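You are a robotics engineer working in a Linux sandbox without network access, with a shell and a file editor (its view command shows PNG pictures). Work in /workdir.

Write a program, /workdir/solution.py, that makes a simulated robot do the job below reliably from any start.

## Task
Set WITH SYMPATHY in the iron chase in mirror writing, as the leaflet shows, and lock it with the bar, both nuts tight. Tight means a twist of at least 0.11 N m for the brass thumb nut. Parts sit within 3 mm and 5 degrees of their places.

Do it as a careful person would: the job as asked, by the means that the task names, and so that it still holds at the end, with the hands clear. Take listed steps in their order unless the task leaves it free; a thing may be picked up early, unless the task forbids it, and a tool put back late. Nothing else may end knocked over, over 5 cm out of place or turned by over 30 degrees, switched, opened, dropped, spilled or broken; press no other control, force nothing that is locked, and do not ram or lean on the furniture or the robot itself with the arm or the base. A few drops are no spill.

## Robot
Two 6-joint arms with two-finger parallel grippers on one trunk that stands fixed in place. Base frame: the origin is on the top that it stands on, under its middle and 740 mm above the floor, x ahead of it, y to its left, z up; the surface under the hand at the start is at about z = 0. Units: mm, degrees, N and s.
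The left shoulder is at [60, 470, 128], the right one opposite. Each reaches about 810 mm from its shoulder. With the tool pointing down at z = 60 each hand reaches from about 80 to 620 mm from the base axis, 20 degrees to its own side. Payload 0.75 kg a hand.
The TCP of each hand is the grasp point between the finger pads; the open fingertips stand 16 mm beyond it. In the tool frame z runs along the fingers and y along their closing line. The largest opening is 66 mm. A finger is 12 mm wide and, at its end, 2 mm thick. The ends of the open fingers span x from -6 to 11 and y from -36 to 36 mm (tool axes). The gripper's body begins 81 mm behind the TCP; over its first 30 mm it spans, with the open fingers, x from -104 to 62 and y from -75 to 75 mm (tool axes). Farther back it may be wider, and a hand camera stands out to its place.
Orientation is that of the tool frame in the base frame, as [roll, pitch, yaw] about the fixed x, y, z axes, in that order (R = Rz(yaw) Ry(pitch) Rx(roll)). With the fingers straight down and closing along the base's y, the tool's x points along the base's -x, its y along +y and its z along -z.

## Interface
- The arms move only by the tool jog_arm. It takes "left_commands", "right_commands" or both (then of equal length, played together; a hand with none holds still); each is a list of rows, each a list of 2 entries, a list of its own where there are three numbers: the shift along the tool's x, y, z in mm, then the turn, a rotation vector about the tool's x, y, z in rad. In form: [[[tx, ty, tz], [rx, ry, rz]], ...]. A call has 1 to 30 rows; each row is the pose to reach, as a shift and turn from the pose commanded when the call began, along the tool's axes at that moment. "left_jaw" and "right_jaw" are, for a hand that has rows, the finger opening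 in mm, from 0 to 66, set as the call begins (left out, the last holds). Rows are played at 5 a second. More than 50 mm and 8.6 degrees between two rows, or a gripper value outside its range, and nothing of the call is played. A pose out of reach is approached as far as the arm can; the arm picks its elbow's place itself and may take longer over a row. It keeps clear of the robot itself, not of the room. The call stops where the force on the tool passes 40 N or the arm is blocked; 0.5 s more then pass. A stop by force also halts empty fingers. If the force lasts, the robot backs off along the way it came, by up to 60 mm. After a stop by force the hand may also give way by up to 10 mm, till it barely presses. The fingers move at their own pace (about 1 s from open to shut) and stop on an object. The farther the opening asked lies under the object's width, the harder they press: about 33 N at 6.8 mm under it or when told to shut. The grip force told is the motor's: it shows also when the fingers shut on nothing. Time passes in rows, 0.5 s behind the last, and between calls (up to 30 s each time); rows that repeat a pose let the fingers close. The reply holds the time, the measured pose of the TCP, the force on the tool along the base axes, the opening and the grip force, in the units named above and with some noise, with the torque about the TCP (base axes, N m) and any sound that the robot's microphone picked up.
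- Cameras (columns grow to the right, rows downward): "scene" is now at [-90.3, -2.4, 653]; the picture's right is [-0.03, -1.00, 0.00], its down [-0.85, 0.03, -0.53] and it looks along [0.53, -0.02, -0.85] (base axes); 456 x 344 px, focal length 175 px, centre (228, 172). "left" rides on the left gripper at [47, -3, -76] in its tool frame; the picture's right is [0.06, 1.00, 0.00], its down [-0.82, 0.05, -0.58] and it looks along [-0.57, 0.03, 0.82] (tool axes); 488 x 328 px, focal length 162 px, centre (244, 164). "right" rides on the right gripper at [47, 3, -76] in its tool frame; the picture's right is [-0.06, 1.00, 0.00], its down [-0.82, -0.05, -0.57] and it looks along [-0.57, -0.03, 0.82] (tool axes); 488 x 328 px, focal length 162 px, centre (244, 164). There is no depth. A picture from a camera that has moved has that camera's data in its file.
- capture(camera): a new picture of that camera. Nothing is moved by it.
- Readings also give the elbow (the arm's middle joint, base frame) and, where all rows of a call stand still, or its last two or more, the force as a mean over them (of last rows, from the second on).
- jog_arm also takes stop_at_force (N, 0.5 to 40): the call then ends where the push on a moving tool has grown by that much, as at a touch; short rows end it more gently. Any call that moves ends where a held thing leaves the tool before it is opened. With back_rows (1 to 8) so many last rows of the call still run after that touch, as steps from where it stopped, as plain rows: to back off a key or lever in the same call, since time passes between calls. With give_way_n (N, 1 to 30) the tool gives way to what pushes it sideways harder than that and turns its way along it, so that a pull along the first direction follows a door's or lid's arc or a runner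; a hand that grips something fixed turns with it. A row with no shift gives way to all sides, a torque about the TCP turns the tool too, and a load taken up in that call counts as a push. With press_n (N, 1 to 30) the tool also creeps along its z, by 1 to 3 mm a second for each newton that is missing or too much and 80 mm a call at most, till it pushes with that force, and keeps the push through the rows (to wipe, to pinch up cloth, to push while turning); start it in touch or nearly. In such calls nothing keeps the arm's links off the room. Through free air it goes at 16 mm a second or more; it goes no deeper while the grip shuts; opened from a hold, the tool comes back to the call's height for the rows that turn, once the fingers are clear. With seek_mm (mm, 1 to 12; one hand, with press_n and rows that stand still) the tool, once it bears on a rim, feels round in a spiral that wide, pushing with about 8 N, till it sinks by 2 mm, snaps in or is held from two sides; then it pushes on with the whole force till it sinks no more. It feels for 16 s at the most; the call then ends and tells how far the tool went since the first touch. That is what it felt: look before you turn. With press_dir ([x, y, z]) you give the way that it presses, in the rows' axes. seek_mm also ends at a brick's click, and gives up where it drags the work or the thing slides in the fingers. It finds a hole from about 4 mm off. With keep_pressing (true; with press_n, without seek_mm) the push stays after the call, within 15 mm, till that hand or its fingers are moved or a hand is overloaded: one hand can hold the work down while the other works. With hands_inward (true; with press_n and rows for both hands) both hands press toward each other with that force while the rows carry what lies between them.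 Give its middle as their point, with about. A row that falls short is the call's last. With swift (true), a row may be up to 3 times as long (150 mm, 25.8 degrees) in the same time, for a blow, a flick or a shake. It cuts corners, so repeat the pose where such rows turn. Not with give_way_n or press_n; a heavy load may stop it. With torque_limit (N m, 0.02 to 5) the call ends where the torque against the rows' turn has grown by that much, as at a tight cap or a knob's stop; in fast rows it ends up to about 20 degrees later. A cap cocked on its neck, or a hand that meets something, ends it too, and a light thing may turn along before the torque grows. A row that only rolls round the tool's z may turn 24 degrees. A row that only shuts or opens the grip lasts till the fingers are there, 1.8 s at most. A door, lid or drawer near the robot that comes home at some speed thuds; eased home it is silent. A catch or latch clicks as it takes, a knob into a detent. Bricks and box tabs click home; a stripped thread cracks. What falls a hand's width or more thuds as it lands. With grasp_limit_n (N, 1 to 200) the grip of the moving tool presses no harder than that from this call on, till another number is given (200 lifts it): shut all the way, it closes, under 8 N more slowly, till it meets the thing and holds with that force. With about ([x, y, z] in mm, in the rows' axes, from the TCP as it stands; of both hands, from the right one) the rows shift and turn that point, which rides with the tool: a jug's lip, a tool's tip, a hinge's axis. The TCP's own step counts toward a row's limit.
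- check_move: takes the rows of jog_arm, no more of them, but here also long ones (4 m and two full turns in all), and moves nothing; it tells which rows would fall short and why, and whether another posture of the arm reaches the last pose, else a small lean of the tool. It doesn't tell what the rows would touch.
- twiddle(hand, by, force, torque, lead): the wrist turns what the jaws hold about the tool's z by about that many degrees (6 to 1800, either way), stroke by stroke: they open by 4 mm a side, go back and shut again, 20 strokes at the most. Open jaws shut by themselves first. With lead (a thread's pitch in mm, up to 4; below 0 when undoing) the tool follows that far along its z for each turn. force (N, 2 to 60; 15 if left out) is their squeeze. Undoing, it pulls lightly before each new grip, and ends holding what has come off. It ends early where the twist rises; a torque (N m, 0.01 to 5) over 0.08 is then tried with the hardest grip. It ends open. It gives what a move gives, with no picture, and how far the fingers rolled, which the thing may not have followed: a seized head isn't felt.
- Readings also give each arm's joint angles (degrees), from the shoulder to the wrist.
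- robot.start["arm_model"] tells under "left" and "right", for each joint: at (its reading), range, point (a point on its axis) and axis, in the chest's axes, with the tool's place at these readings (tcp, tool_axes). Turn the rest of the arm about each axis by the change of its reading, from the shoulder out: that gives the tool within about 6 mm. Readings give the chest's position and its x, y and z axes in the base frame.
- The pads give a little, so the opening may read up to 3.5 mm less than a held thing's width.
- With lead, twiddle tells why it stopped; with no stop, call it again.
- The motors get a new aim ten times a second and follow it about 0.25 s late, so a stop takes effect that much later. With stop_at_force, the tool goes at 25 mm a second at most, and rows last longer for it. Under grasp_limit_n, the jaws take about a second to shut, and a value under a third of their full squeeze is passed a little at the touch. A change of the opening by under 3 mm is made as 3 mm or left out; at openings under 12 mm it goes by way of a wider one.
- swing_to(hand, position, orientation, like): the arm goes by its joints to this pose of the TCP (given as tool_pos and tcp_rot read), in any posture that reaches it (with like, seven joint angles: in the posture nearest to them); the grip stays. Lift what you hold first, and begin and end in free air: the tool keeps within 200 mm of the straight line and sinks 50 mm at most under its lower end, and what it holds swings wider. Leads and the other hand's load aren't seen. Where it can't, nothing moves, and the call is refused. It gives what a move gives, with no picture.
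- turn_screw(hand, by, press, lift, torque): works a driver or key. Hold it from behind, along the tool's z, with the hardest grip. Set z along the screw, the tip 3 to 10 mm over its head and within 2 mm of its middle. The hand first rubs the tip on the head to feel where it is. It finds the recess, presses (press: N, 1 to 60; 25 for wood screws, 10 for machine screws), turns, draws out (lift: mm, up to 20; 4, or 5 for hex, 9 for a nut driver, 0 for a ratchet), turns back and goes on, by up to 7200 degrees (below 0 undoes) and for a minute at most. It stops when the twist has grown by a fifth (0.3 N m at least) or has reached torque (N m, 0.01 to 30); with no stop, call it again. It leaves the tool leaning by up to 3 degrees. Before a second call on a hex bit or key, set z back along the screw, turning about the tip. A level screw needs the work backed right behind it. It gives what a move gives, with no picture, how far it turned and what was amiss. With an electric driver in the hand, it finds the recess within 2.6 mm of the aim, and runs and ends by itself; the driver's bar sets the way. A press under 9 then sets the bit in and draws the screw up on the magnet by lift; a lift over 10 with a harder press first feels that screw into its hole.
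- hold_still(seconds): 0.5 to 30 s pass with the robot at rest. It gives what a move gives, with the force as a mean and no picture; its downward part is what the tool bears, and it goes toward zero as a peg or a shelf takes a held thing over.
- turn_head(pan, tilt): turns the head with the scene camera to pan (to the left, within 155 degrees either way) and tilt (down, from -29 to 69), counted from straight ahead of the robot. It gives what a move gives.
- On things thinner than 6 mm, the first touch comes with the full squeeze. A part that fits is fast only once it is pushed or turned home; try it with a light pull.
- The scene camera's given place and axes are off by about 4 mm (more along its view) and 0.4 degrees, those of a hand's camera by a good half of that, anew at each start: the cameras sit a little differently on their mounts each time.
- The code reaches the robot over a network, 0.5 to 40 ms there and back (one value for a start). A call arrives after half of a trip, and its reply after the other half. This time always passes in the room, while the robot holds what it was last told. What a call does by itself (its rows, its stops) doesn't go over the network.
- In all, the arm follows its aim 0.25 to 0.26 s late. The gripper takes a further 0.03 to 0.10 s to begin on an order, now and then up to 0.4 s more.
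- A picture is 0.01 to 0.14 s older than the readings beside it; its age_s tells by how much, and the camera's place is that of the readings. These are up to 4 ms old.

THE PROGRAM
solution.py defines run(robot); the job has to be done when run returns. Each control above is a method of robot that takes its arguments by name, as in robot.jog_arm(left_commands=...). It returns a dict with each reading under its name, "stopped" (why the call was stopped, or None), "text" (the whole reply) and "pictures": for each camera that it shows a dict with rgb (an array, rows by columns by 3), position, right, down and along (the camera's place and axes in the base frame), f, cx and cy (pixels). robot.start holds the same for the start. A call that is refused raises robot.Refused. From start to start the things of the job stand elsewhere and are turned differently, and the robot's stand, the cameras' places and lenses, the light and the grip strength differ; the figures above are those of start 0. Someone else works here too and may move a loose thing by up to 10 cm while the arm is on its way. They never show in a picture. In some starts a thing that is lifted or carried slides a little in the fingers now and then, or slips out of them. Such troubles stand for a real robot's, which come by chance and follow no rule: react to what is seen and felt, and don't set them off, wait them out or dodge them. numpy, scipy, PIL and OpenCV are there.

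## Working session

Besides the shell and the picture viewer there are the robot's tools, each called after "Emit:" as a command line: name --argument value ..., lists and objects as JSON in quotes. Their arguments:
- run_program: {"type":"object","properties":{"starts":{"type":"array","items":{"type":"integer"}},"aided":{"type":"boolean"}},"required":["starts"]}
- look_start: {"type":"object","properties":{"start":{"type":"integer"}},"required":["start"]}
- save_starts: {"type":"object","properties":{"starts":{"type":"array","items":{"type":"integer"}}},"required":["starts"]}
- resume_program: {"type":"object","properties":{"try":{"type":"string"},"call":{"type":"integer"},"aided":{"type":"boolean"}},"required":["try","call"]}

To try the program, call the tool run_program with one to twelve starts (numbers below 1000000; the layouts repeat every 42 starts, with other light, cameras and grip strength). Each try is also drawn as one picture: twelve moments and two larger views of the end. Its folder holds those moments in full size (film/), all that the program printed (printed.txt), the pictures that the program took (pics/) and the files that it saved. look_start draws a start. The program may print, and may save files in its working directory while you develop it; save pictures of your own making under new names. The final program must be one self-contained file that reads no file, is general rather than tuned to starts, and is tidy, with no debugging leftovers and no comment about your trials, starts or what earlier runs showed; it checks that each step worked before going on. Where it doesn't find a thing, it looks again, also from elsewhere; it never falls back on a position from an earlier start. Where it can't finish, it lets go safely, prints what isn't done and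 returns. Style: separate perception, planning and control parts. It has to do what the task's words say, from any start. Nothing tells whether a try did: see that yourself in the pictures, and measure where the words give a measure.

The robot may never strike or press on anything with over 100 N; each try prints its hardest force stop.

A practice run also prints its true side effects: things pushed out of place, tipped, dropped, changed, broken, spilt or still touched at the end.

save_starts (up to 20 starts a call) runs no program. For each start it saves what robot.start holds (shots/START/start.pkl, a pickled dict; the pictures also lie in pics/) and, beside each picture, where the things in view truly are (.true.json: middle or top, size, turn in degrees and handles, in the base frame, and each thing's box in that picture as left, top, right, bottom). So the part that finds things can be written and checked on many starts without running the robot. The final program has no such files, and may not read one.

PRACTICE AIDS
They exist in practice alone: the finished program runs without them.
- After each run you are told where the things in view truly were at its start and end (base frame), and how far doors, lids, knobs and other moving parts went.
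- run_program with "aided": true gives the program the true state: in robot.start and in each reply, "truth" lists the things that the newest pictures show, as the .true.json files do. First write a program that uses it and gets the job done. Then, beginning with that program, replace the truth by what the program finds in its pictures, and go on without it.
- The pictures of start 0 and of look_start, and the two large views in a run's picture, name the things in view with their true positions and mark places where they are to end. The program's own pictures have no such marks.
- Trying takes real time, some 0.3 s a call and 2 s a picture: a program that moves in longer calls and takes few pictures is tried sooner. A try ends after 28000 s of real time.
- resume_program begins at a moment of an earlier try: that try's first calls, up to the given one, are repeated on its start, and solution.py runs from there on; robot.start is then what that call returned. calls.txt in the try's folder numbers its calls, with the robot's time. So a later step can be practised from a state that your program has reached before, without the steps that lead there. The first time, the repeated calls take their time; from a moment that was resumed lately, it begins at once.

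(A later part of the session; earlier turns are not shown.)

```bash
cd /workdir && sed -n 1,400p src/80_job.py
```

```text
class Scout:
    """Moves the hands about and keeps the bench's parts up to date from their pictures."""

    NEAR = np.array([[-225.0, -480.0], [205.0, 480.0]])
    WIDE = np.array([[-325.0, -560.0], [295.0, 560.0]])

    def __init__(self, robot):
        base = inverse(self._find_mat(robot))
        self.robot, self.bench = robot, Bench()
        self.arms = [Arm(robot, name, base) for name in ('left', 'right')]
        self.planner = Planner(self.bench, self.arms, base)

    @staticmethod
    def _find_mat(robot):
        mat = find_mat(robot.start['pictures']['scene'])
        for pan, tilt in itertools.product((0, 25, -25), (58, 45)):
            if mat is None:
                robot.turn_head(pan=pan, tilt=tilt)
                mat = find_mat(robot.capture(camera='scene')['pictures']['scene'])
        if mat is None:
            raise Trouble('the mat was not found')
        return mat

    def _go(self, arm, goal, **options):
        arm.resume_aim()
        if np.linalg.norm(goal[:3, 3] - arm.tool()[:3, 3]) > 150:
            arm.anchor = np.eye(4)
        load = load_points(arm.load.shape, arm.held) if arm.load else None
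        path = (self.planner.route(arm, arm.joints, goal, load, arm.load)
                or self.planner.route(arm, arm.joints, goal, load, arm.load, room=0.1))
        if path is None:
            raise Trouble(f'no free way for the {arm.name} arm')
        arm.parked = False
        arm.follow(path, 50 if arm.load else 70, rest=1, **options)

    def park(self, arm):
        if not arm.parked:
            self._go(arm, arm.calibration.tool(PARKED))
            arm.parked = True

    def travel(self, arm, goal, jaw=None):
        """Takes a hand to a pose through free air, with the other arm out of the way."""
        for other in self.arms:
            if other is not arm:
                self.park(other)
        self._go(arm, goal, **({} if jaw is None else {arm.name + '_jaw': jaw}))

    def back_off(self, arm):
        """Draws a hand out of the parts: an empty one along its fingers, a loaded one straight up."""
        arm.resume_aim()
        tool = arm.tool()
        if arm.load:
            rise = SAFE_HEIGHT - 12 - apply(tool @ arm.held, arm.load.shape.corners)[:, 2].min()
            if rise > 0:
                arm.reach(shift(z=min(rise, 15)) @ tool, 8, free=False)
                path = [joints for joints in arm.line(shift(z=rise) @ tool) if arm.chain.slack(joints) > 0]
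                arm.follow(path + [arm.solve(backed_off(tool))], 20, free=False)
        elif apply(tool, TIP)[2] < SAFE_HEIGHT:
            arm.reach(tool @ shift(z=-12), 7)
            arm.reach(backed_off(tool), rest=1)

    def observe(self, stations):
        """The views from these arms and tool poses."""
        views = []
        for arm in sorted(self.arms, key=lambda arm: arm.parked):
            goals = [tool for taker, tool in stations if taker is arm]
            while goals:
                goals.sort(key=lambda tool: -np.abs((arm.solve(tool) - arm.joints) * (3, 3, 3, 1, 1, 0.8)).max())
                try:
                    self.travel(arm, goals.pop(), 66)
                    views.append(arm.look())
                    say('  view', arm.name, arm.tool()[:3, 3], views[-1].located, len(arm.calibration.sightings), difference(arm.tool(), arm.calibration.tool(arm.joints)) * DD)  #dev
                except Trouble:
                    say('  view failed', sys.exc_info()[1])  #dev
                    self.back_off(arm)
        return views

    def calibrate(self):
        """Lets each arm learn its errors from the mat, starting at a corner, where no grid line can be mistaken."""
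        views = []
        for arm, side in zip(self.arms, (1, -1)):
            for x, y, yaw, tilt in ((-20, 310, 45, 0), (30, 400, -60, -12), (-60, 330, -20, 12), (60, 270, 80, 0)):
                choices = [pose(tool_down(side * (yaw + more) * DEG, tilt * DEG), (x, side * y, 135))
                           for more in (0, -30, 30, -60)]
                views += self.observe([(arm, tool) for tool in choices if self.planner.strain(arm, tool) < NEVER][:1])
        return views

    def survey(self, low, high, views=()):
        """Looks over the table between two corners, forgets the loose parts that are gone and adds new ones."""
        low, high = np.maximum(low, self.WIDE[0]), np.minimum(high, self.WIDE[1])
        points = lattice(*[np.linspace(a, b, int((b - a) / 35) + 2) for a, b in zip(low, high)], [20.0])
        count = 3 + int(np.prod(high - low) / 26000)
        stations = self.planner.viewpoints(points, UP, count, (120,), (-15, 0, 15, 30), 25 + count * 1.5, views)
        views = list(views) + self.observe(stations)
        if len(views) > count:
            views = [arm.calibration.locate(view.picture, view.opening, False)
                     for arm in self.arms for view in views if view.calibration is arm.calibration]
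        for view in views_of(views, self.bench.chase.corners, 2) if self.bench.of(CHASE) else ():
            if np.linalg.norm(view.frame[:3, 3] - self.bench.chase.centre) < 240:
                self.check_chase(view)
        for part in self.bench.loose:
            if (part.centre[:2] > low).all() and (part.centre[:2] < high).all():
                chosen = views_of(views, part.corners, 7)
                if not chosen or self.bench.fit(part, chosen).match < 0.5:
                    self.bench.parts.remove(part)
        self.bench.discover(views, low, high)
        for part in [part for part in self.bench.parts if not part.sure and not part.studies]:
            self.study(part)
        say('bench', *['\n    ' + desc(part) for part in self.bench.parts])  #dev

    def take_stock(self):
        """Finds the leaflet, calibrates the arms and finds the parts; it looks again while the chase is missing."""
        for arm in self.arms:
            arm.swing(PARKED)
            self.park(arm)
        self.bench.leaflet = find_leaflet(self.robot.capture(camera='scene')['pictures']['scene'], self.planner.base)
        self.planner.fixtures.append(self.bench.leaflet)
        say('leaflet', self.bench.leaflet[0][1, 3] - self.bench.leaflet[1][1], self.bench.leaflet[0][1, 3] + self.bench.leaflet[1][1])  #dev
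        views = self.calibrate()
        for _ in range(3):
            self.survey(*self.NEAR, views)
            if self.bench.of(CHASE):
                return
            views = []
        raise Trouble('the chase was not found')

    def study(self, part):
        """Looks at a part from several sides and reads it anew; drops it from the bench if nothing is there."""
        faces = np.vstack([np.eye(3), -np.eye(3)])
        normals = faces @ part.frame[:3, :3].T
        shown = normals[:, 2] > -0.5
        points = apply(part.frame, faces * part.shape.half)
        stations = self.planner.viewpoints(points[shown], normals[shown], 3, (80, 110), (-15, 0, 15, 30, 45), 25,
                                           part.views)
        views = part.views[-5:] + self.observe(stations)
        say('study', desc(part))  #dev
        self.bench.parts.remove(part)
        found = [self.bench.refit(part.guess(), views)]
        if part.shape.name in BLOCKS:
            found = [self.bench.best_block(views, found[0].frame, part.shape.half),
                     self.bench.find_block(views, part.centre)]
        else:
            yaw = np.arctan2(-part.frame[0, 1], part.frame[1, 1])
            found.append(self.bench.find_other(part.shape, views, part.centre, yaw))
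        best = max(filter(None, found), key=lambda other: other.gain, default=None)
        say('   ->', *[other and desc(other) for other in found])  #dev
        if best and best.match > 0.42 and self.bench.has_room(best):
            best.studies = part.studies + 1
            self.bench.parts.append(best)

    def search(self, shape, place):
        """Looks for a missing part in ever wider circles."""
        say('search', shape.name, place)  #dev
        count = len(self.bench.parts)
        for radius in (45, 135, 1000):
            radius += shape.half.max() - 15
            self.survey(place[:2] - radius, place[:2] + radius)
            if len(self.bench.parts) > count:
                return

    def lose(self, part, place):
        self.bench.parts.remove(part)
        self.search(part.shape, place)

    def confirm(self, part, view, read):
        """Checks in a close view that a part is still where it was, and that a block is the one it was taken for."""
        moved = self.bench.track(part, view)
        say('    pick', moved, desc(self.bench.last))  #dev
        if moved is None:
            self.lose(part, part.centre)
        if moved is None or moved > 4:
            raise Trouble(f'the {part.shape.name} was not where it had been seen')
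        if read and not self.bench.read_again(part):
            raise Trouble(f'the {part.shape.name} had been misread')
        if read and not part.sure and part.studies < 2:
            self.study(part)
            raise Trouble(f'the {part.shape.name} could not be read')

    def find_again(self, part, view, expected):
        """Measures a part that has just been put down or pushed; from more sides if one view leaves a doubt."""
        part.frame = expected
        self.bench.refit(part, [view])
        say('    rest', desc(part), difference(part.frame, expected) * DD)  #dev
        leaning = part.shape.name in BLOCKS and lean(part.frame) > 6 * DEG
        if part.match < 0.55 or not part.flat and (leaning or not within(part, self.bench.chase)):
            count = len(self.bench.parts)
            self.study(part)
            if len(self.bench.parts) < count:
                self.search(part.shape, expected[:3, 3])
        elif part.shape.name in BLOCKS and not part.sure:
            self.bench.read_again(part)

    def check_chase(self, view):
        """Measures the chase in a view; False if it isn't where it was."""
        chase, solids = self.bench.chase, self.bench.around(self.bench.chase)
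        fits = [fit_edges(chase.guess(), [view], solids, reaches, (give, give, 1e-3, 1e-5, 1e-5, give / 120))
                for give, reaches in ((0.15, (2, 1.5)), (2, (4, 2.5, 1.5)), (5, (12, 7, 4, 2.5, 1.5)))]
        best = fits[np.argmax([found.gain - doubt for found, doubt in zip(fits, (0, 5, 10))])]
        say('    chase', view.located, fits.index(best), *[f'{f.gain:.0f}' for f in fits], f'm{best.match:.2f}', best.centre[:2], f'{heading(best.frame) / DEG:.2f}')  #dev
        if best.match > 0.4:
            self.bench.move(chase, best.frame)
        return best.match > 0.4

    def view_chase(self, seen):
        """Adds views of the inside of the chase to those seen; it is searched for if they don't show it."""
        for _ in range(3):
            points = apply(self.bench.chase.frame, lattice((-45, -10, 15, 45), (-75, -25, 25, 75), [15]))
            views = self.observe(self.planner.viewpoints(points, UP, 3, (90, 120), (-15, 0, 15, 30), 30, seen))
            if sum(map(self.check_chase, views)) > len(views) / 2:
                return seen + views
            self.find_chase()
        raise Trouble('the chase was not found again')

    def find_chase(self):
        """Finds the chase after it has been moved, with what is set in it."""
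        old = self.bench.chase
        filling = [part for part in self.bench.parts if part.set]
        self.bench.parts = [part for part in self.bench.parts if part not in filling + [old]]
        self.survey(old.centre[:2] - 220, old.centre[:2] + 220)
        new = (self.bench.of(CHASE) or [old])[0]
        self.bench.parts = [part for part in self.bench.parts if not within(part, new)] + filling + [old]
        self.bench.move(old, new.frame)


class Setter:
    """Picks the parts and sets them in the chase."""

    def __init__(self, scout):
        self.scout, self.bench, self.planner = scout, scout.bench, scout.planner
        self.filled, self.started, self.in_doubt, self.rolls = [None] * len(SLOTS), {}, False, 0

    def offset(self, part, index):
        """A part's shift and turn from its place, in the chase's axes."""
        frame = inverse(self.bench.chase.frame) @ part.frame
        steps = [difference(frame @ turned, SLOTS[index].frame) for turned in symmetries(part.shape)]
        return min(steps, key=lambda step: abs(step[5])) * (1, 1, 1, 1, 1, part.shape is not NUT)

    def strays(self, part, index):
        """The least and the most that a part's corners are off their places, along the chase's axes."""
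        step, corners = self.offset(part, index), part.shape.corners @ SLOTS[index].frame[:3, :3].T
        shifts = step[:3] + corners @ turn(step[3:]).T - corners
        return shifts.min(0), shifts.max(0)

    def is_placed(self, part, index):
        """Whether a part lies so near its place that what follows will bring it home."""
        (low, high), (least, most) = self.strays(part, index), {
            NUT: ((-3, -3, -3), (3, 3, 9)), BAR: ((-2.5, -2.5, -4), (2.5, 2.5, 3)),
            STRIP: ((-40, -9, -5), (5, 9, 5))}.get(part.shape, ((-4, -3, -4), (3, 7, 2.5)))
        return (low > least).all() and (high < most).all()

    def is_packed(self, strip, index):
        return self.is_placed(strip, index) and self.strays(strip, index)[0][0] > -1.2

    def mark_set(self, part, index):
        say('HOME', index, part.shape.name, self.offset(part, index) * DD, 't', max(arm.reply['clock'] for arm in self.scout.arms), f'cpu {time.process_time():.0f}')  #dev
        self.filled[index], part.set = part, True
        self.in_doubt |= index + 1 < len(SLOTS) and SLOTS[index + 1].shape is BAR

    def enclose(self, arm, goal):
        """Brings open fingers round a part."""
        arm.reach(goal @ shift(z=-22))
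        arm.settle(goal @ shift(z=-22), 1.2, 3, 3)
        arm.creep(goal)
        rep(arm, '    at', goal)  #dev
        if (inverse(arm.tool()) @ goal)[2, 3] > 6 or arm.settle(goal, 0.9, 1, 5) > 2.5:
            raise Trouble('the fingers did not get round a part')

    def take(self, move):
        """Checks that the part is as expected, grips it and lifts it."""
        part, (_, arm, grasp, opening) = move.part, move.pick
        self.scout.travel(arm, backed_off(part.frame @ grasp.entry), opening)
        KIND[0] = 'pick'  #dev
        self.scout.confirm(part, arm.look(), move.rest is None and part.shape.name in BLOCKS)
        self.enclose(arm, part.frame @ grasp.entry)
        arm.set_jaw(0)
        rep(arm, '    shut', part.frame @ grasp.entry)  #dev
        if not -4.5 < arm.opening - grasp.width < 1.5 + 12 * abs(grasp.roll):
            arm.set_jaw(opening)
            raise Trouble(f'the grip on the {part.shape.name} failed')
        if part.shape is STRIP and (arm.opening < STRIP_NARROW) != (grasp.width < 13) and self.rolls < 8:
            self.rolls += 1
            part.frame = part.frame @ pose(ry(np.pi / 2))
            arm.set_jaw(opening)
            raise Trouble('the strip lies on another face than it seemed to')
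        held = inverse(arm.tool()) @ part.frame
        held = nudged(held, np.r_[0, -held[1, 3], 0, np.cross(held[:3, :3] @ grasp.hold[:3, 1], (0, 1, 0))])
        arm.load, arm.held, part.views = part, held, []
        self.scout.back_off(arm)

    def check_load(self, arm):
        """Measures in a new picture how the part sits in the fingers. Returns the view."""
        KIND[0] = 'held'  #dev
        view, part = arm.look(), arm.load
        tool = arm.tool()
        tries = [fit_edges(part.guess(), [view], [], (4, 2.5, 1.5), (1, 0.3, 1.2, 0.01, 0.1, 0.015), tool[:3, :3])]
        for x, z, pitch in lattice((0, -4, 4), (0, 5), (0, -0.25, 0.25)) if tries[0].match < 0.62 else ():
            slip = np.array([x, 0, z, 0, pitch * (part.shape.half.max() < 30), 0])
            start = Part(part.shape, tool @ nudged(arm.held, slip))
            tries.append(fit_edges(start, [view], [], (7, 4, 2.5, 1.5), (3, 0.3, 3, 0.01, 0.2, 0.015), tool[:3, :3]))
        best = max(tries, key=lambda found: found.gain + 3 * (found is tries[0]))
        say('    held', f'm{best.match:.2f} n{best.support:.0f}', tries.index(best), difference(inverse(tool) @ best.frame, arm.held) * DD, arm.opening)  #dev
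        if best.match < 0.4:
            raise Trouble(f'the {part.shape.name} is not seen in the fingers')
        part.frame, arm.held = best.frame, inverse(tool) @ best.frame
        return view

    def let_go(self, arm, aside=()):
        part = arm.load
        part.frame, part.flat = arm.tool() @ arm.held, False
        arm.load = None
        arm.set_jaw(arm.opening + release_room(part.shape))
        if len(aside):
            arm.reach(shift(*aside) @ arm.tool(), 4, free=False)
        self.scout.back_off(arm)

    def check_rest(self, arm, part, expected):
        KIND[0] = 'rest'  #dev
        view = arm.look()
        if within(part, self.bench.chase):
            self.scout.check_chase(view)
        self.scout.find_again(part, view, expected)

    def lay_down(self, arm, target, rest):
        """Lays the load on the mat. A long part that is to roll over is stood on its edge and pushed on by a finger."""
        part, rolls = arm.load, arm.load.shape in (STRIP, BAR) and lean(target) > 30 * DEG
        self.scout.travel(arm, shift(z=55) @ target @ inverse(arm.held))
        with contextlib.suppress(Trouble):
            self.check_load(arm)
        goal = shift(z=-4 if rolls else 1) @ target @ inverse(arm.held)
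        if not self.planner.is_clear(shift(z=6) @ goal, arm.opening, part):
            raise Trouble(f'the {part.shape.name} has turned in the fingers')
        arm.reach(shift(z=14) @ goal)
        with contextlib.suppress(Trouble):
            arm.creep(goal)
        rep(arm, '    down', goal)  #dev
        if arm.miss(goal) > 10:
            raise Trouble(f'the {part.shape.name} could not be laid down')
        self.let_go(arm, 2 * (rest - target)[:2, 3] if rolls else ())
        self.check_rest(arm, part, rest)

    def _tool(self, arm, target, x, y, z, roll=0.0):
        """The tool's pose that has the load so far from a target, in the chase's axes."""
        return self.bench.chase.frame @ nudged(target, np.array([x, y, z, roll, 0, 0])) @ inverse(arm.held)

    def _aim(self, arm):
        if not self.scout.check_chase(self.check_load(arm)):
            raise Trouble('the chase is not where it was')

    def _bring(self, arm, target, *offset, limit=6.0):
        """Creeps with the load to an offset from a target, within a limit. Returns the offset that it has got to."""
        goal = self._tool(arm, target, *offset)
        arm.creep(goal, 4)
        rep(arm, '    bring' + str(np.round(offset[:3], 1)), goal)  #dev
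        if arm.miss(goal, 3) > limit:
            raise Trouble(f'the {arm.load.shape.name} met something on its way')
        return difference(inverse(self.bench.chase.frame) @ arm.tool() @ arm.held, target)[:3]

    def set_block(self, arm, index, target):
        """Lowers a block beside its place, slides it against the back and its neighbour, and eases off.

        The narrow I would topple under the push along the row, so the next block slides it home."""
        neighbour = index > 0 and SLOTS[index - 1].shape is not STRIP
        gap = max(self.strays(self.filled[index - 1], index - 1)[1][1], 0) if neighbour else 0
        self.scout.travel(arm, self._tool(arm, target, -4, gap + 4, 45))
        self._aim(arm)
        arm.reach(self._tool(arm, target, -4, gap + 4, 28), 12)
        if SLOTS[index].spare < 10:
            self._close_row(arm, target, gap)
        else:
            self._bring(arm, target, -4, gap + 4, 1.5, limit=3)
            self._bring(arm, target, 1.2, gap + 3, 1.2)
            if arm.load.shape is not BLOCKS['I']:
                y = self._bring(arm, target, 1.2, -2.2, 1.5)[1]
                self._bring(arm, target, 1.2, y + 0.8, 1.5)
        self.let_go(arm)

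    def _close_row(self, arm, target, gap):
        """Packs a row with its last block held above the chase's wall, then lowers that along its neighbour.

        The push deflects the arm across the row, which is made up for so that the block misses the back wall."""
        for ease in (-0.6, 0.4, -1.3, 1):
            self._bring(arm, target, -3.5, gap + 3, 16, limit=3.5)
            x, y, _ = self._bring(arm, target, -3.5, -2, 15.5)
            x = min(-3.5, -7 - x)
            if self._bring(arm, target, x, y + ease, 5.5, limit=NEVER)[2] < 10.2:
                self._bring(arm, target, -3.5, y + 0.6, 1.5, limit=4)
                return self._bring(arm, target, 1.2, y + 0.6, 1.5)
            self._bring(arm, target, -3.5, y + 1, 27, limit=NEVER)
            self._aim(arm)
        raise Trouble(f'the {arm.load.shape.name} does not fit in its row')

    def set_strip(self, arm, index, target):
        """Dips one end of a strip in, touches the wall with it, and lays the strip a finger's room from the type."""
        back = min(SLOTS[index].spare - 1.3, 15)
        entry = -back + 2.5 * (back < 15)
        self.scout.travel(arm, self._tool(arm, target, entry, 6, 45))
        self._aim(arm)
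        arm.reach(self._tool(arm, target, entry, 6, 32, DIP), 12)
```

```bash
cd /workdir && cat src/30_camera.py
```

```text
# ======================================================================================================
# Perception: cameras and the mat
# ======================================================================================================

def reported_pose(picture):
    left, _, right = np.linalg.svd(np.array([picture['right'], picture['down'], picture['along']]).T)
    return pose(left @ right, picture['position'])


class View:
    """A picture with its camera's pose and lens (focal length and centre)."""

    def __init__(self, rgb, frame, lens):
        self.rgb, self.frame, self.lens = rgb, frame, np.array(lens, float)
        smooth = cv2.GaussianBlur(rgb.astype(np.float32), (0, 0), 1.0) + 4
        red, green, blue = np.moveaxis(smooth, -1, 0)
        self.green = (green > 1.25 * red) & (green > 1.02 * blue) & (green > 25)
        self.pale = (smooth.min(-1) > 0.72 * smooth.max(-1)) & (green > 85)

    def rays(self, pixels):
        flat = (pixels - self.lens[1:]) / self.lens[0]
        return np.concatenate([flat, np.ones(flat.shape[:-1] + (1,))], -1)

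    def on_level(self, pixels, height):
        rays = self.rays(pixels) @ self.frame[:3, :3].T
        reach = (height - self.frame[2, 3]) / np.minimum(rays[..., 2], -1e-3)
        return self.frame[:3, 3] + rays * reach[..., None]

    def project(self, points):
        local = (points - self.frame[:3, 3]) @ self.frame[:3, :3]
        return self.lens[1:] + self.lens[0] * local[..., :2] / np.maximum(local[..., 2:], 0.1)

    def colour_cast(self):
        """The gains of red, green and blue that give the mat its true colour; None without enough mat."""
        mat = self.rgb[::3, ::3][self.green[::3, ::3]] + 2.0
        return np.exp([-0.42, 0, -0.21]) / np.median(mat / mat[:, 1:2], axis=0) if len(mat) > 800 else None

    def classify(self, balance, mount, opening):
        """Gives each pixel a colour class and a tone; it is hidden where the fingers are."""
        self.balance = balance
        smooth = (cv2.GaussianBlur(self.rgb.astype(np.float32), (0, 0), 0.8) + 2) * np.float32(balance)
        red, yellow = np.log(smooth[..., 0] / smooth[..., 1]), np.log(smooth[..., 1] / smooth[..., 2])
        warm = red + 0.12 * np.maximum(yellow, 0) > 0.1
        labels = np.where(red < -0.2, MAT, PLAIN).astype(np.uint8)
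        corners = self.frame[:3, :3].T @ (np.c_[rectangle(*MAT_HALF - 3), [MAT_TOP] * 4] - self.frame[:3, 3]).T
        rays = self.rays(lattice(np.arange(0.0, labels.shape[1], 4), np.arange(0.0, labels.shape[0], 4)) + 2)
        over_mat = (rays @ np.cross(corners.T, np.roll(corners.T, -1, axis=0)).T > 0).all(1)
        over_mat = cv2.resize(np.uint8(over_mat).reshape(-1, labels.shape[0] // 4).T, labels.shape[::-1])
        labels[(labels == PLAIN) & (over_mat > 0)] = STEEL
        labels[warm] = WOOD
        labels[ndimage.binary_fill_holes(warm) & (red > -0.1) & (cv2.blur(np.float32(warm), (21, 21)) > 0.4)] = WOOD
        labels[(red > -0.15) & (yellow > np.interp(smooth[..., 1], (160, 215, 240), (0.68, 0.55, 0.17)))] = BRASS
        for side in (-1, 1):
            outline = np.int32(self.project(apply(self.frame @ inverse(mount), finger_outline(opening, side))))
            cv2.fillPoly(labels, [outline], HIDDEN)
            cv2.polylines(labels, [outline], True, HIDDEN, 5)
        labels[:2] = labels[-2:] = labels[:, :2] = labels[:, -2:] = HIDDEN
        shine = np.log(smooth[..., 1] / np.median(np.r_[smooth[labels == MAT][::9, 1], 80]))
        self.labels = labels
        self.tones = np.float16(np.clip(np.where(labels == STEEL, shine / 0.5, yellow / 0.42), 0, 1))
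        self.scenery = self.green = self.pale = None

    def outline(self, part):
        """The pixels within the outline of a part's corners."""
        hull = cv2.convexHull(np.int32(np.clip(self.project(part.corners), -2e3, 2e3)))
        return cv2.fillConvexPoly(np.zeros(self.labels.shape, np.uint8), hull, 1) > 0

    def labels_at(self, points, image=None):
        columns, rows = np.clip(self.project(points), 0, np.array(self.labels.shape[::-1]) - 1).astype(int).T
        return (self.labels if image is None else image)[rows, columns]


def mat_misfit(view, mats, stride):
    """For each mat pose (x, y, yaw): how many pixels are green beside that mat or pale upon it."""
    rows, columns = np.mgrid[0:view.green.shape[0]:stride, 0:view.green.shape[1]:stride].reshape(2, -1)
    points = view.on_level(np.c_[columns, rows] + 0.5, MAT_TOP)
    near = np.linalg.norm(points - view.frame[:3, 3], axis=1) < 2.8 * view.frame[2, 3]
    green, pale = points[near & view.green[rows, columns]], points[near & view.pale[rows, columns]]

    def beyond(some, mat):
        return (np.abs((some[:, :2] - mat[:2]) @ rz(mat[2])[:2, :2]) - MAT_HALF).max(1, initial=-1e3)

    return np.array([(beyond(green, mat) > 1).sum() + (beyond(pale, mat) < -1).sum() for mat in mats])


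def find_mat(picture):
    """The mat's frame in the robot's base frame, from a scene picture; None if it isn't in view."""
    view = View(picture['rgb'], reported_pose(picture), (picture['f'], picture['cx'], picture['cy']))
    solid = cv2.morphologyEx(view.green.astype(np.uint8), cv2.MORPH_OPEN, np.ones((3, 3), np.uint8))
    labels, count = ndimage.label(ndimage.binary_dilation(solid, iterations=4))
    if count == 0:
        return None
    rows, columns = np.nonzero(solid * (labels == np.bincount(labels[solid > 0]).argmax()))
    if len(rows) < 2500:
        return None
    points = view.on_level(np.c_[columns, rows] + 0.5, MAT_TOP)[:, :2]
    corners = cv2.boxPoints(cv2.minAreaRect(points.astype(np.float32)))
    across = min(corners[1] - corners[0], corners[2] - corners[1], key=np.linalg.norm)
    mat = np.r_[corners.mean(0), np.arctan(across[1] / across[0])]
    for step in (32, 16, 8, 4, 2, 2, 1):
        choices = mat + lattice(*[(0, -1, 1)] * 3) * [step / 2, step, step / 800]
        mat = choices[mat_misfit(view, choices, 1).argmin()]
    return pose(rz(mat[2]), (mat[0], mat[1], 0))


def find_leaflet(picture, base):
    """A solid round the leaflet, which leans behind the mat; it is found by its print in a scene picture."""
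    view = View(picture['rgb'], base @ reported_pose(picture), (picture['f'], picture['cx'], picture['cy']))
    (width, height), across = LEAFLET_SIZE, np.arange(-380.0, 381, 4)
    pixels = np.float32(view.project(apply(LEAFLET_FACE, lattice([0], across, np.arange(15.0, height, 4)))))
    grey = np.log(cv2.remap(view.rgb.max(-1), pixels.reshape(len(across), -1, 2), None, cv2.INTER_LINEAR) + 4.0)
    printed = ndimage.maximum_filter(np.abs(grey - ndimage.gaussian_filter1d(grey, 2.5, axis=0)), 7) > 0.06
    scores = np.convolve(printed.mean(1) - 0.4, np.ones(width // 4), 'valid')
    middles = across[width // 8:][:len(scores)][scores > scores.max() - 0.6]
    half = np.array([60, (np.ptp(middles) + width) / 2, height / 2 + 20])
    return LEAFLET_FACE @ shift(half[0] - 12, (middles.min() + middles.max()) / 2, height / 2), half


class GridFit:
    """Finds a hand camera's pose from the lines printed on the mat."""

    def __init__(self, view):
        self.view = view
        grey = view.rgb.astype(np.float32) @ np.float32([0.3, 0.5, 0.2])
        grey = np.log(cv2.GaussianBlur(grey, (0, 0), 1.1) + 4)
        gx, gy = cv2.Sobel(grey, -1, 1, 0) / 8, cv2.Sobel(grey, -1, 0, 1) / 8
        xx, yy, xy = (cv2.Sobel(grey, -1, *order) / 4 for order in ((2, 0), (0, 2), (1, 1)))
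        ridge = np.maximum(np.hypot((xx - yy) / 2, xy) - (xx + yy) / 2, 0)
        angle = np.arctan2(cv2.GaussianBlur(-xy * ridge, (0, 0), 2),
                           cv2.GaussianBlur((yy - xx) / 2 * ridge, (0, 0), 2)) / 2
        nx, ny = np.cos(angle), np.sin(angle)
        crest = -(xx * nx * nx + 2 * xy * nx * ny + yy * ny * ny)
        offset = (gx * nx + gy * ny) / np.maximum(crest, 1e-6)
        inner = cv2.erode(view.green.astype(np.uint8), np.ones((9, 9), np.uint8))
        crest = (crest * inner * (np.abs(offset) < 0.6))[2:-2, 2:-2]
        rows, columns = np.nonzero(crest > 0.004)
        order = np.argsort(-crest[rows, columns])[:2000]
        self.weight = np.minimum(crest[rows, columns][order] / 0.03, 1)
        at = (rows[order] + 2, columns[order] + 2)
        self.pixels = np.c_[at[1] + offset[at] * nx[at], at[0] + offset[at] * ny[at]] + 0.5
        self.tangents = np.c_[ny[at], -nx[at]]

    def _marks(self):
        """Each mark's ray, the axis that its line crosses, its place on that axis and its weight."""
        view = self.view
        points = view.on_level(self.pixels, MAT_TOP)
        along = np.abs(unit(view.on_level(self.pixels + self.tangents, MAT_TOP) - points))
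        axis = (along[:, 0] > along[:, 1]).astype(int)
        near = np.linalg.norm(points - view.frame[:3, 3], axis=1) < 3.2 * (view.frame[2, 3] - MAT_TOP)
        weight = self.weight * near * (along.max(1) > 0.93)
        return view.rays(self.pixels), axis, points[np.arange(len(axis)), axis], weight

    def search(self, angle, depth):
        """Turns and lifts the camera, within these bounds, till the marks fall on a regular grid."""
        frame = self.view.frame
        rays, axis, _, weight = self._marks()
        rays = unit(rays) @ frame[:3, :3].T
        used = np.nonzero((weight > 0) & (rays[:, 2] < -0.45))[0][:600]
        rays, axis, weight = rays[used].astype(np.float32), axis[used], weight[used].astype(np.float32)
        height = frame[2, 3] - MAT_TOP
        count = int(np.ceil(angle / (np.clip(200 / height, 0.8, 1.4) * DEG)))
        turns = lattice(*[np.linspace(-angle, angle, 2 * count + 1)] * 3)
        turns = Rotation.from_rotvec(turns[np.linalg.norm(turns, axis=1) <= 1.2 * angle]).as_matrix()
        turned = rays @ turns.astype(np.float32).transpose(0, 2, 1)
        slope = np.where(axis == 0, turned[..., 0], turned[..., 1]) / -turned[..., 2]
        families = np.c_[weight * (axis == 0), weight * (axis == 1)]
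        lifts = np.linspace(-depth, depth, 2 * int(np.ceil(depth / 4)) + 1)
        scores = []
        for lift in lifts:
            phase = slope * np.float32((height + lift) * 2 * np.pi / GRID_PITCH)
            scores.append(np.hypot(np.cos(phase) @ families, np.sin(phase) @ families).sum(1))
        i, j = np.unravel_index(np.argmax(scores), (len(lifts), len(turns)))
        self.view.frame = pose(turns[j] @ frame[:3, :3], frame[:3, 3] + lifts[i] * UP)

    def snap(self):
        """Slides the camera the shortest way that lays the marks on the grid's lines."""
        _, axis, place, weight = self._marks()
        wave = -weight * np.exp(2j * np.pi * place / GRID_PITCH)
        slide = [-np.angle(wave[axis == k].sum()) * GRID_PITCH / (2 * np.pi) for k in (0, 1)]
        self.view.frame = shift(*slide) @ self.view.frame

    def refine(self, expected, covariance):
        """Fits the pose. Returns the number of marks that fit and their information on pose and lens."""
        view, prior = self.view, np.linalg.inv(covariance)
        for width in (2.5, 1.5, 1.0, 0.7, 0.5, 0.5):
            rays, axis, place, weight = self._marks()
            rotation, origin, each = view.frame[:3, :3], view.frame[:3, 3], np.arange(len(axis))
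            normal = np.zeros_like(rays)
            normal[each, axis] = origin[2] - MAT_TOP
            normal[:, 2] = (np.floor(place / GRID_PITCH) + 0.5) * GRID_PITCH - origin[axis]
            local, outer = normal @ rotation, rays @ rotation.T
            scale = view.lens[0] / np.hypot(local[:, 0], local[:, 1])
            error = scale * (local * rays).sum(1)
            slopes = np.zeros((len(axis), 9))
            slopes[each, axis] = -outer[:, 2]
            slopes[:, 2] = outer[each, axis]
            slopes[:, 3:6] = np.cross(outer, normal)
            slopes[:, 6:] = -np.c_[(local[:, :2] * rays[:, :2]).sum(1), local[:, :2]] / view.lens[0]
            slopes *= scale[:, None]
            trust = weight / (1 + (error / width) ** 2) ** 2 / 0.6 ** 2
            information = slopes.T @ (slopes * trust[:, None])
            pull = prior @ difference(expected, view.frame) - slopes[:, :6].T @ (trust * error)
            view.frame = nudged(view.frame, np.linalg.solve(information[:6, :6] + prior, pull))
        fitting = (weight > 0) & (np.abs(error) < 0.7)
        share = weight[fitting].sum() / max(weight.sum(), 1e-9)
        count = min((fitting & (axis == 0)).sum(), (fitting & (axis == 1)).sum()) if share > 0.5 else 0
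        lens_pull = -slopes[:, 6:].T @ (trust * error)
        return count, information, lens_pull


class Calibration:
    """Learns from hand pictures where an arm's tool and camera truly are for given joint readings."""

    OFFSETS, GAINS, BASE, MOUNT, LENS = slice(0, 6), slice(6, 12), slice(12, 18), slice(18, 24), slice(24, 27)
    SPREAD = np.r_[np.array([1.2, 0.8, 0.8, 3, 2, 2.5]) * DEG, [0.003] * 6,
                   [8, 8, 2], np.array([0.25, 0.25, 0.4]) * DEG, [2.5] * 3, [0.25 * DEG] * 3, [1.2, 0.7, 0.7]]
    SCATTER = np.diag(np.r_[[0.4] * 3, [0.12 * DEG] * 3] ** 2)
    CELLS = lattice(*[np.arange(-2, 3) * GRID_PITCH] * 2)

    def __init__(self, chain, base, mount, lens):
        self.chain = chain
        self.given_base, self.given_mount, self.given_lens = base @ shift(*chain.shoulder), mount, np.array(lens)
        self.values = np.zeros(len(self.SPREAD))
        self.covariance = np.diag(self.SPREAD ** 2)
        self.sightings, self.finger_sightings, self.casts = [], [], []
        self.cell, self.cell_misfits = np.zeros(2), (self.CELLS ** 2).sum(1) / 60
        self._unpack()

    def _unpack(self):
        self.shoulder = nudged(self.given_base, self.values[self.BASE])
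        self.base = self.shoulder @ shift(*-self.chain.shoulder)
        self.mount = nudged(self.given_mount, self.values[self.MOUNT])
        self.lens = self.given_lens + self.values[self.LENS]

    def _true_joints(self, joints):
        return joints + self.values[self.OFFSETS] + self.values[self.GAINS] * (joints - PARKED)

    def tool(self, joints):
        return self.base @ self.chain.forward(self._true_joints(joints))

    def joints(self, tool):
        """The readings at which the tool truly has this pose."""
        true, gains = self.chain.solve(inverse(self.base) @ tool), self.values[self.GAINS]
        return (true - self.values[self.OFFSETS] + gains * PARKED) / (1 + gains)

    def _camera(self, joints):
        """The camera's pose, and how it and the lens change with each of the values."""
        tool, axes, pivots = self.chain.links(self._true_joints(joints))
        tool, axes, pivots = self.base @ tool, axes @ self.base[:3, :3].T, apply(self.base, pivots)
        camera = tool @ self.mount
        slopes = np.zeros((9, len(self.values)))
        slopes[:6, self.OFFSETS] = np.c_[np.cross(axes, camera[:3, 3] - pivots), axes].T
        slopes[:6, self.GAINS] = slopes[:6, self.OFFSETS] * (joints - PARKED)
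        slopes[:6, self.BASE] = np.eye(6)
        slopes[:3, 15:18] = np.cross(np.eye(3), camera[:3, 3] - self.shoulder[:3, 3]).T
        slopes[:6, self.MOUNT] = np.kron(np.eye(2), tool[:3, :3])
        slopes[6:, self.LENS] = np.eye(3)
        return camera, slopes

    def _solve(self):
        information = np.diag(self.SPREAD ** -2)
        pull = -information @ self.values
        for joints, frame, lens, weight in self.sightings:
            camera, slopes = self._camera(joints)
            error = np.r_[difference(frame, camera), lens - self.lens]
            weighted = slopes.T @ weight / (1 + error @ weight @ error / 40)
            information, pull = information + weighted @ slopes, pull + weighted @ error
        for fingers, weight in self.finger_sightings:
            seen = self.mount @ fingers
            slopes = np.zeros((6, len(self.values)))
            slopes[:, self.MOUNT] = np.eye(6)
            slopes[:3, 21:24] = np.cross(np.eye(3), seen[:3, 3] - self.mount[:3, 3]).T
            information = information + slopes.T @ weight @ slopes
            pull = pull + slopes.T @ weight @ difference(np.eye(4), seen)
        self.covariance = np.linalg.inv(information)
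        self.values = self.values + self.covariance @ pull
        self._unpack()

    def _find_fingers(self, view, opening):
        """Learns how the camera sits on the hand from the outline of the empty fingers."""
        inside = View(view.rgb, self.mount, self.lens)
        inside.labels, inside.balance = np.full(view.rgb.shape[:2], PLAIN), np.ones(3)
        reaches = (2.5, 1.5) if self.finger_sightings else (14, 10, 6, 4, 2.5, 1.5)
        fingers = fit_edges(Part(fingers_shape(opening), np.eye(4)), [inside], [], reaches, [4] * 3 + [0.4 * DEG] * 3)
        if fingers.match > 0.6:
            scatter = 0.3 * np.linalg.pinv(fingers.information) + np.diag([0.3] * 3 + [0.8 * DEG] * 3) ** 2
            self.finger_sightings.append((inverse(self.mount) @ fingers.frame, np.linalg.inv(scatter)))
            self._solve()

    def _choose_cell(self, view):
        """The grid looks the same from each of its cells; the mat's outline in the sightings tells them apart."""
        self.cell_misfits += mat_misfit(view, np.c_[self.cell - self.CELLS, np.zeros(len(self.CELLS))], 4)
        slide = self.CELLS[self.cell_misfits.argmin()] - self.cell
        self.cell += slide
        self.values[self.BASE][:2] += slide
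        self._unpack()
        self.sightings = [(joints, shift(*slide) @ frame, *rest) for joints, frame, *rest in self.sightings]
        view.frame = shift(*slide) @ view.frame

    def _place(self, view, covariance, learn):
        """Corrects a view's pose by the mat's grid, unless too little of that is seen or it fits too badly."""
        spread, expected = np.sqrt(np.diag(covariance)), view.frame
        grid = GridFit(view)
        if len(grid.pixels) < 100:
            return
        if spread[3:].max() > 0.3 * DEG:
            grid.search(min(3.5 * spread[3:].max(), 8 * DEG), min(3.5 * spread[2], 24))
        grid.snap()
        count, information, lens_pull = grid.refine(expected, 4 * covariance)
        error = difference(view.frame, expected)
        if count < 40 or error @ np.linalg.solve(covariance, error) > 70:
            view.frame = expected
        elif learn and count >= 100 and len(self.sightings) < 45:
            measured = np.linalg.inv(information + np.diag([1e-3] * 6 + [0.02] * 3))
            step = measured[:, 6:] @ lens_pull
            measured[:6, :6] += self.SCATTER
            weight = np.linalg.inv(measured)
            self.sightings.append((view.joints, nudged(view.frame, step), view.lens + step[6:], weight))
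            if len(self.sightings) < 12:
                self._choose_cell(view)
            for _ in range(6 if len(self.sightings) < 6 else 1):
                self._solve()

    def locate(self, picture, opening, learn=True):
        """Makes a labelled view of a hand picture, placed by the mat's grid where enough of that is seen."""
        view = View(picture['rgb'], None, self.lens)
        view.calibration, view.picture, view.opening = self, picture, opening
        if learn and opening > 45 and len(self.finger_sightings) < 12:
            self._find_fingers(view, opening)
        view.joints = self.chain.solve(reported_pose(picture) @ inverse(self.given_mount))
        view.frame, slopes = self._camera(view.joints)
        count = len(self.sightings)  #dev
        self._place(view, (slopes @ self.covariance @ slopes.T)[:6, :6] + 2 * self.SCATTER, learn)
        view.located = not np.allclose(view.frame, self._camera(view.joints)[0]) or count < len(self.sightings)  #dev
        self.casts += [cast for cast in [view.colour_cast()] if cast is not None]
        view.classify(np.median(self.casts or [np.ones(3)], axis=0), self.mount, opening)
        return view
```

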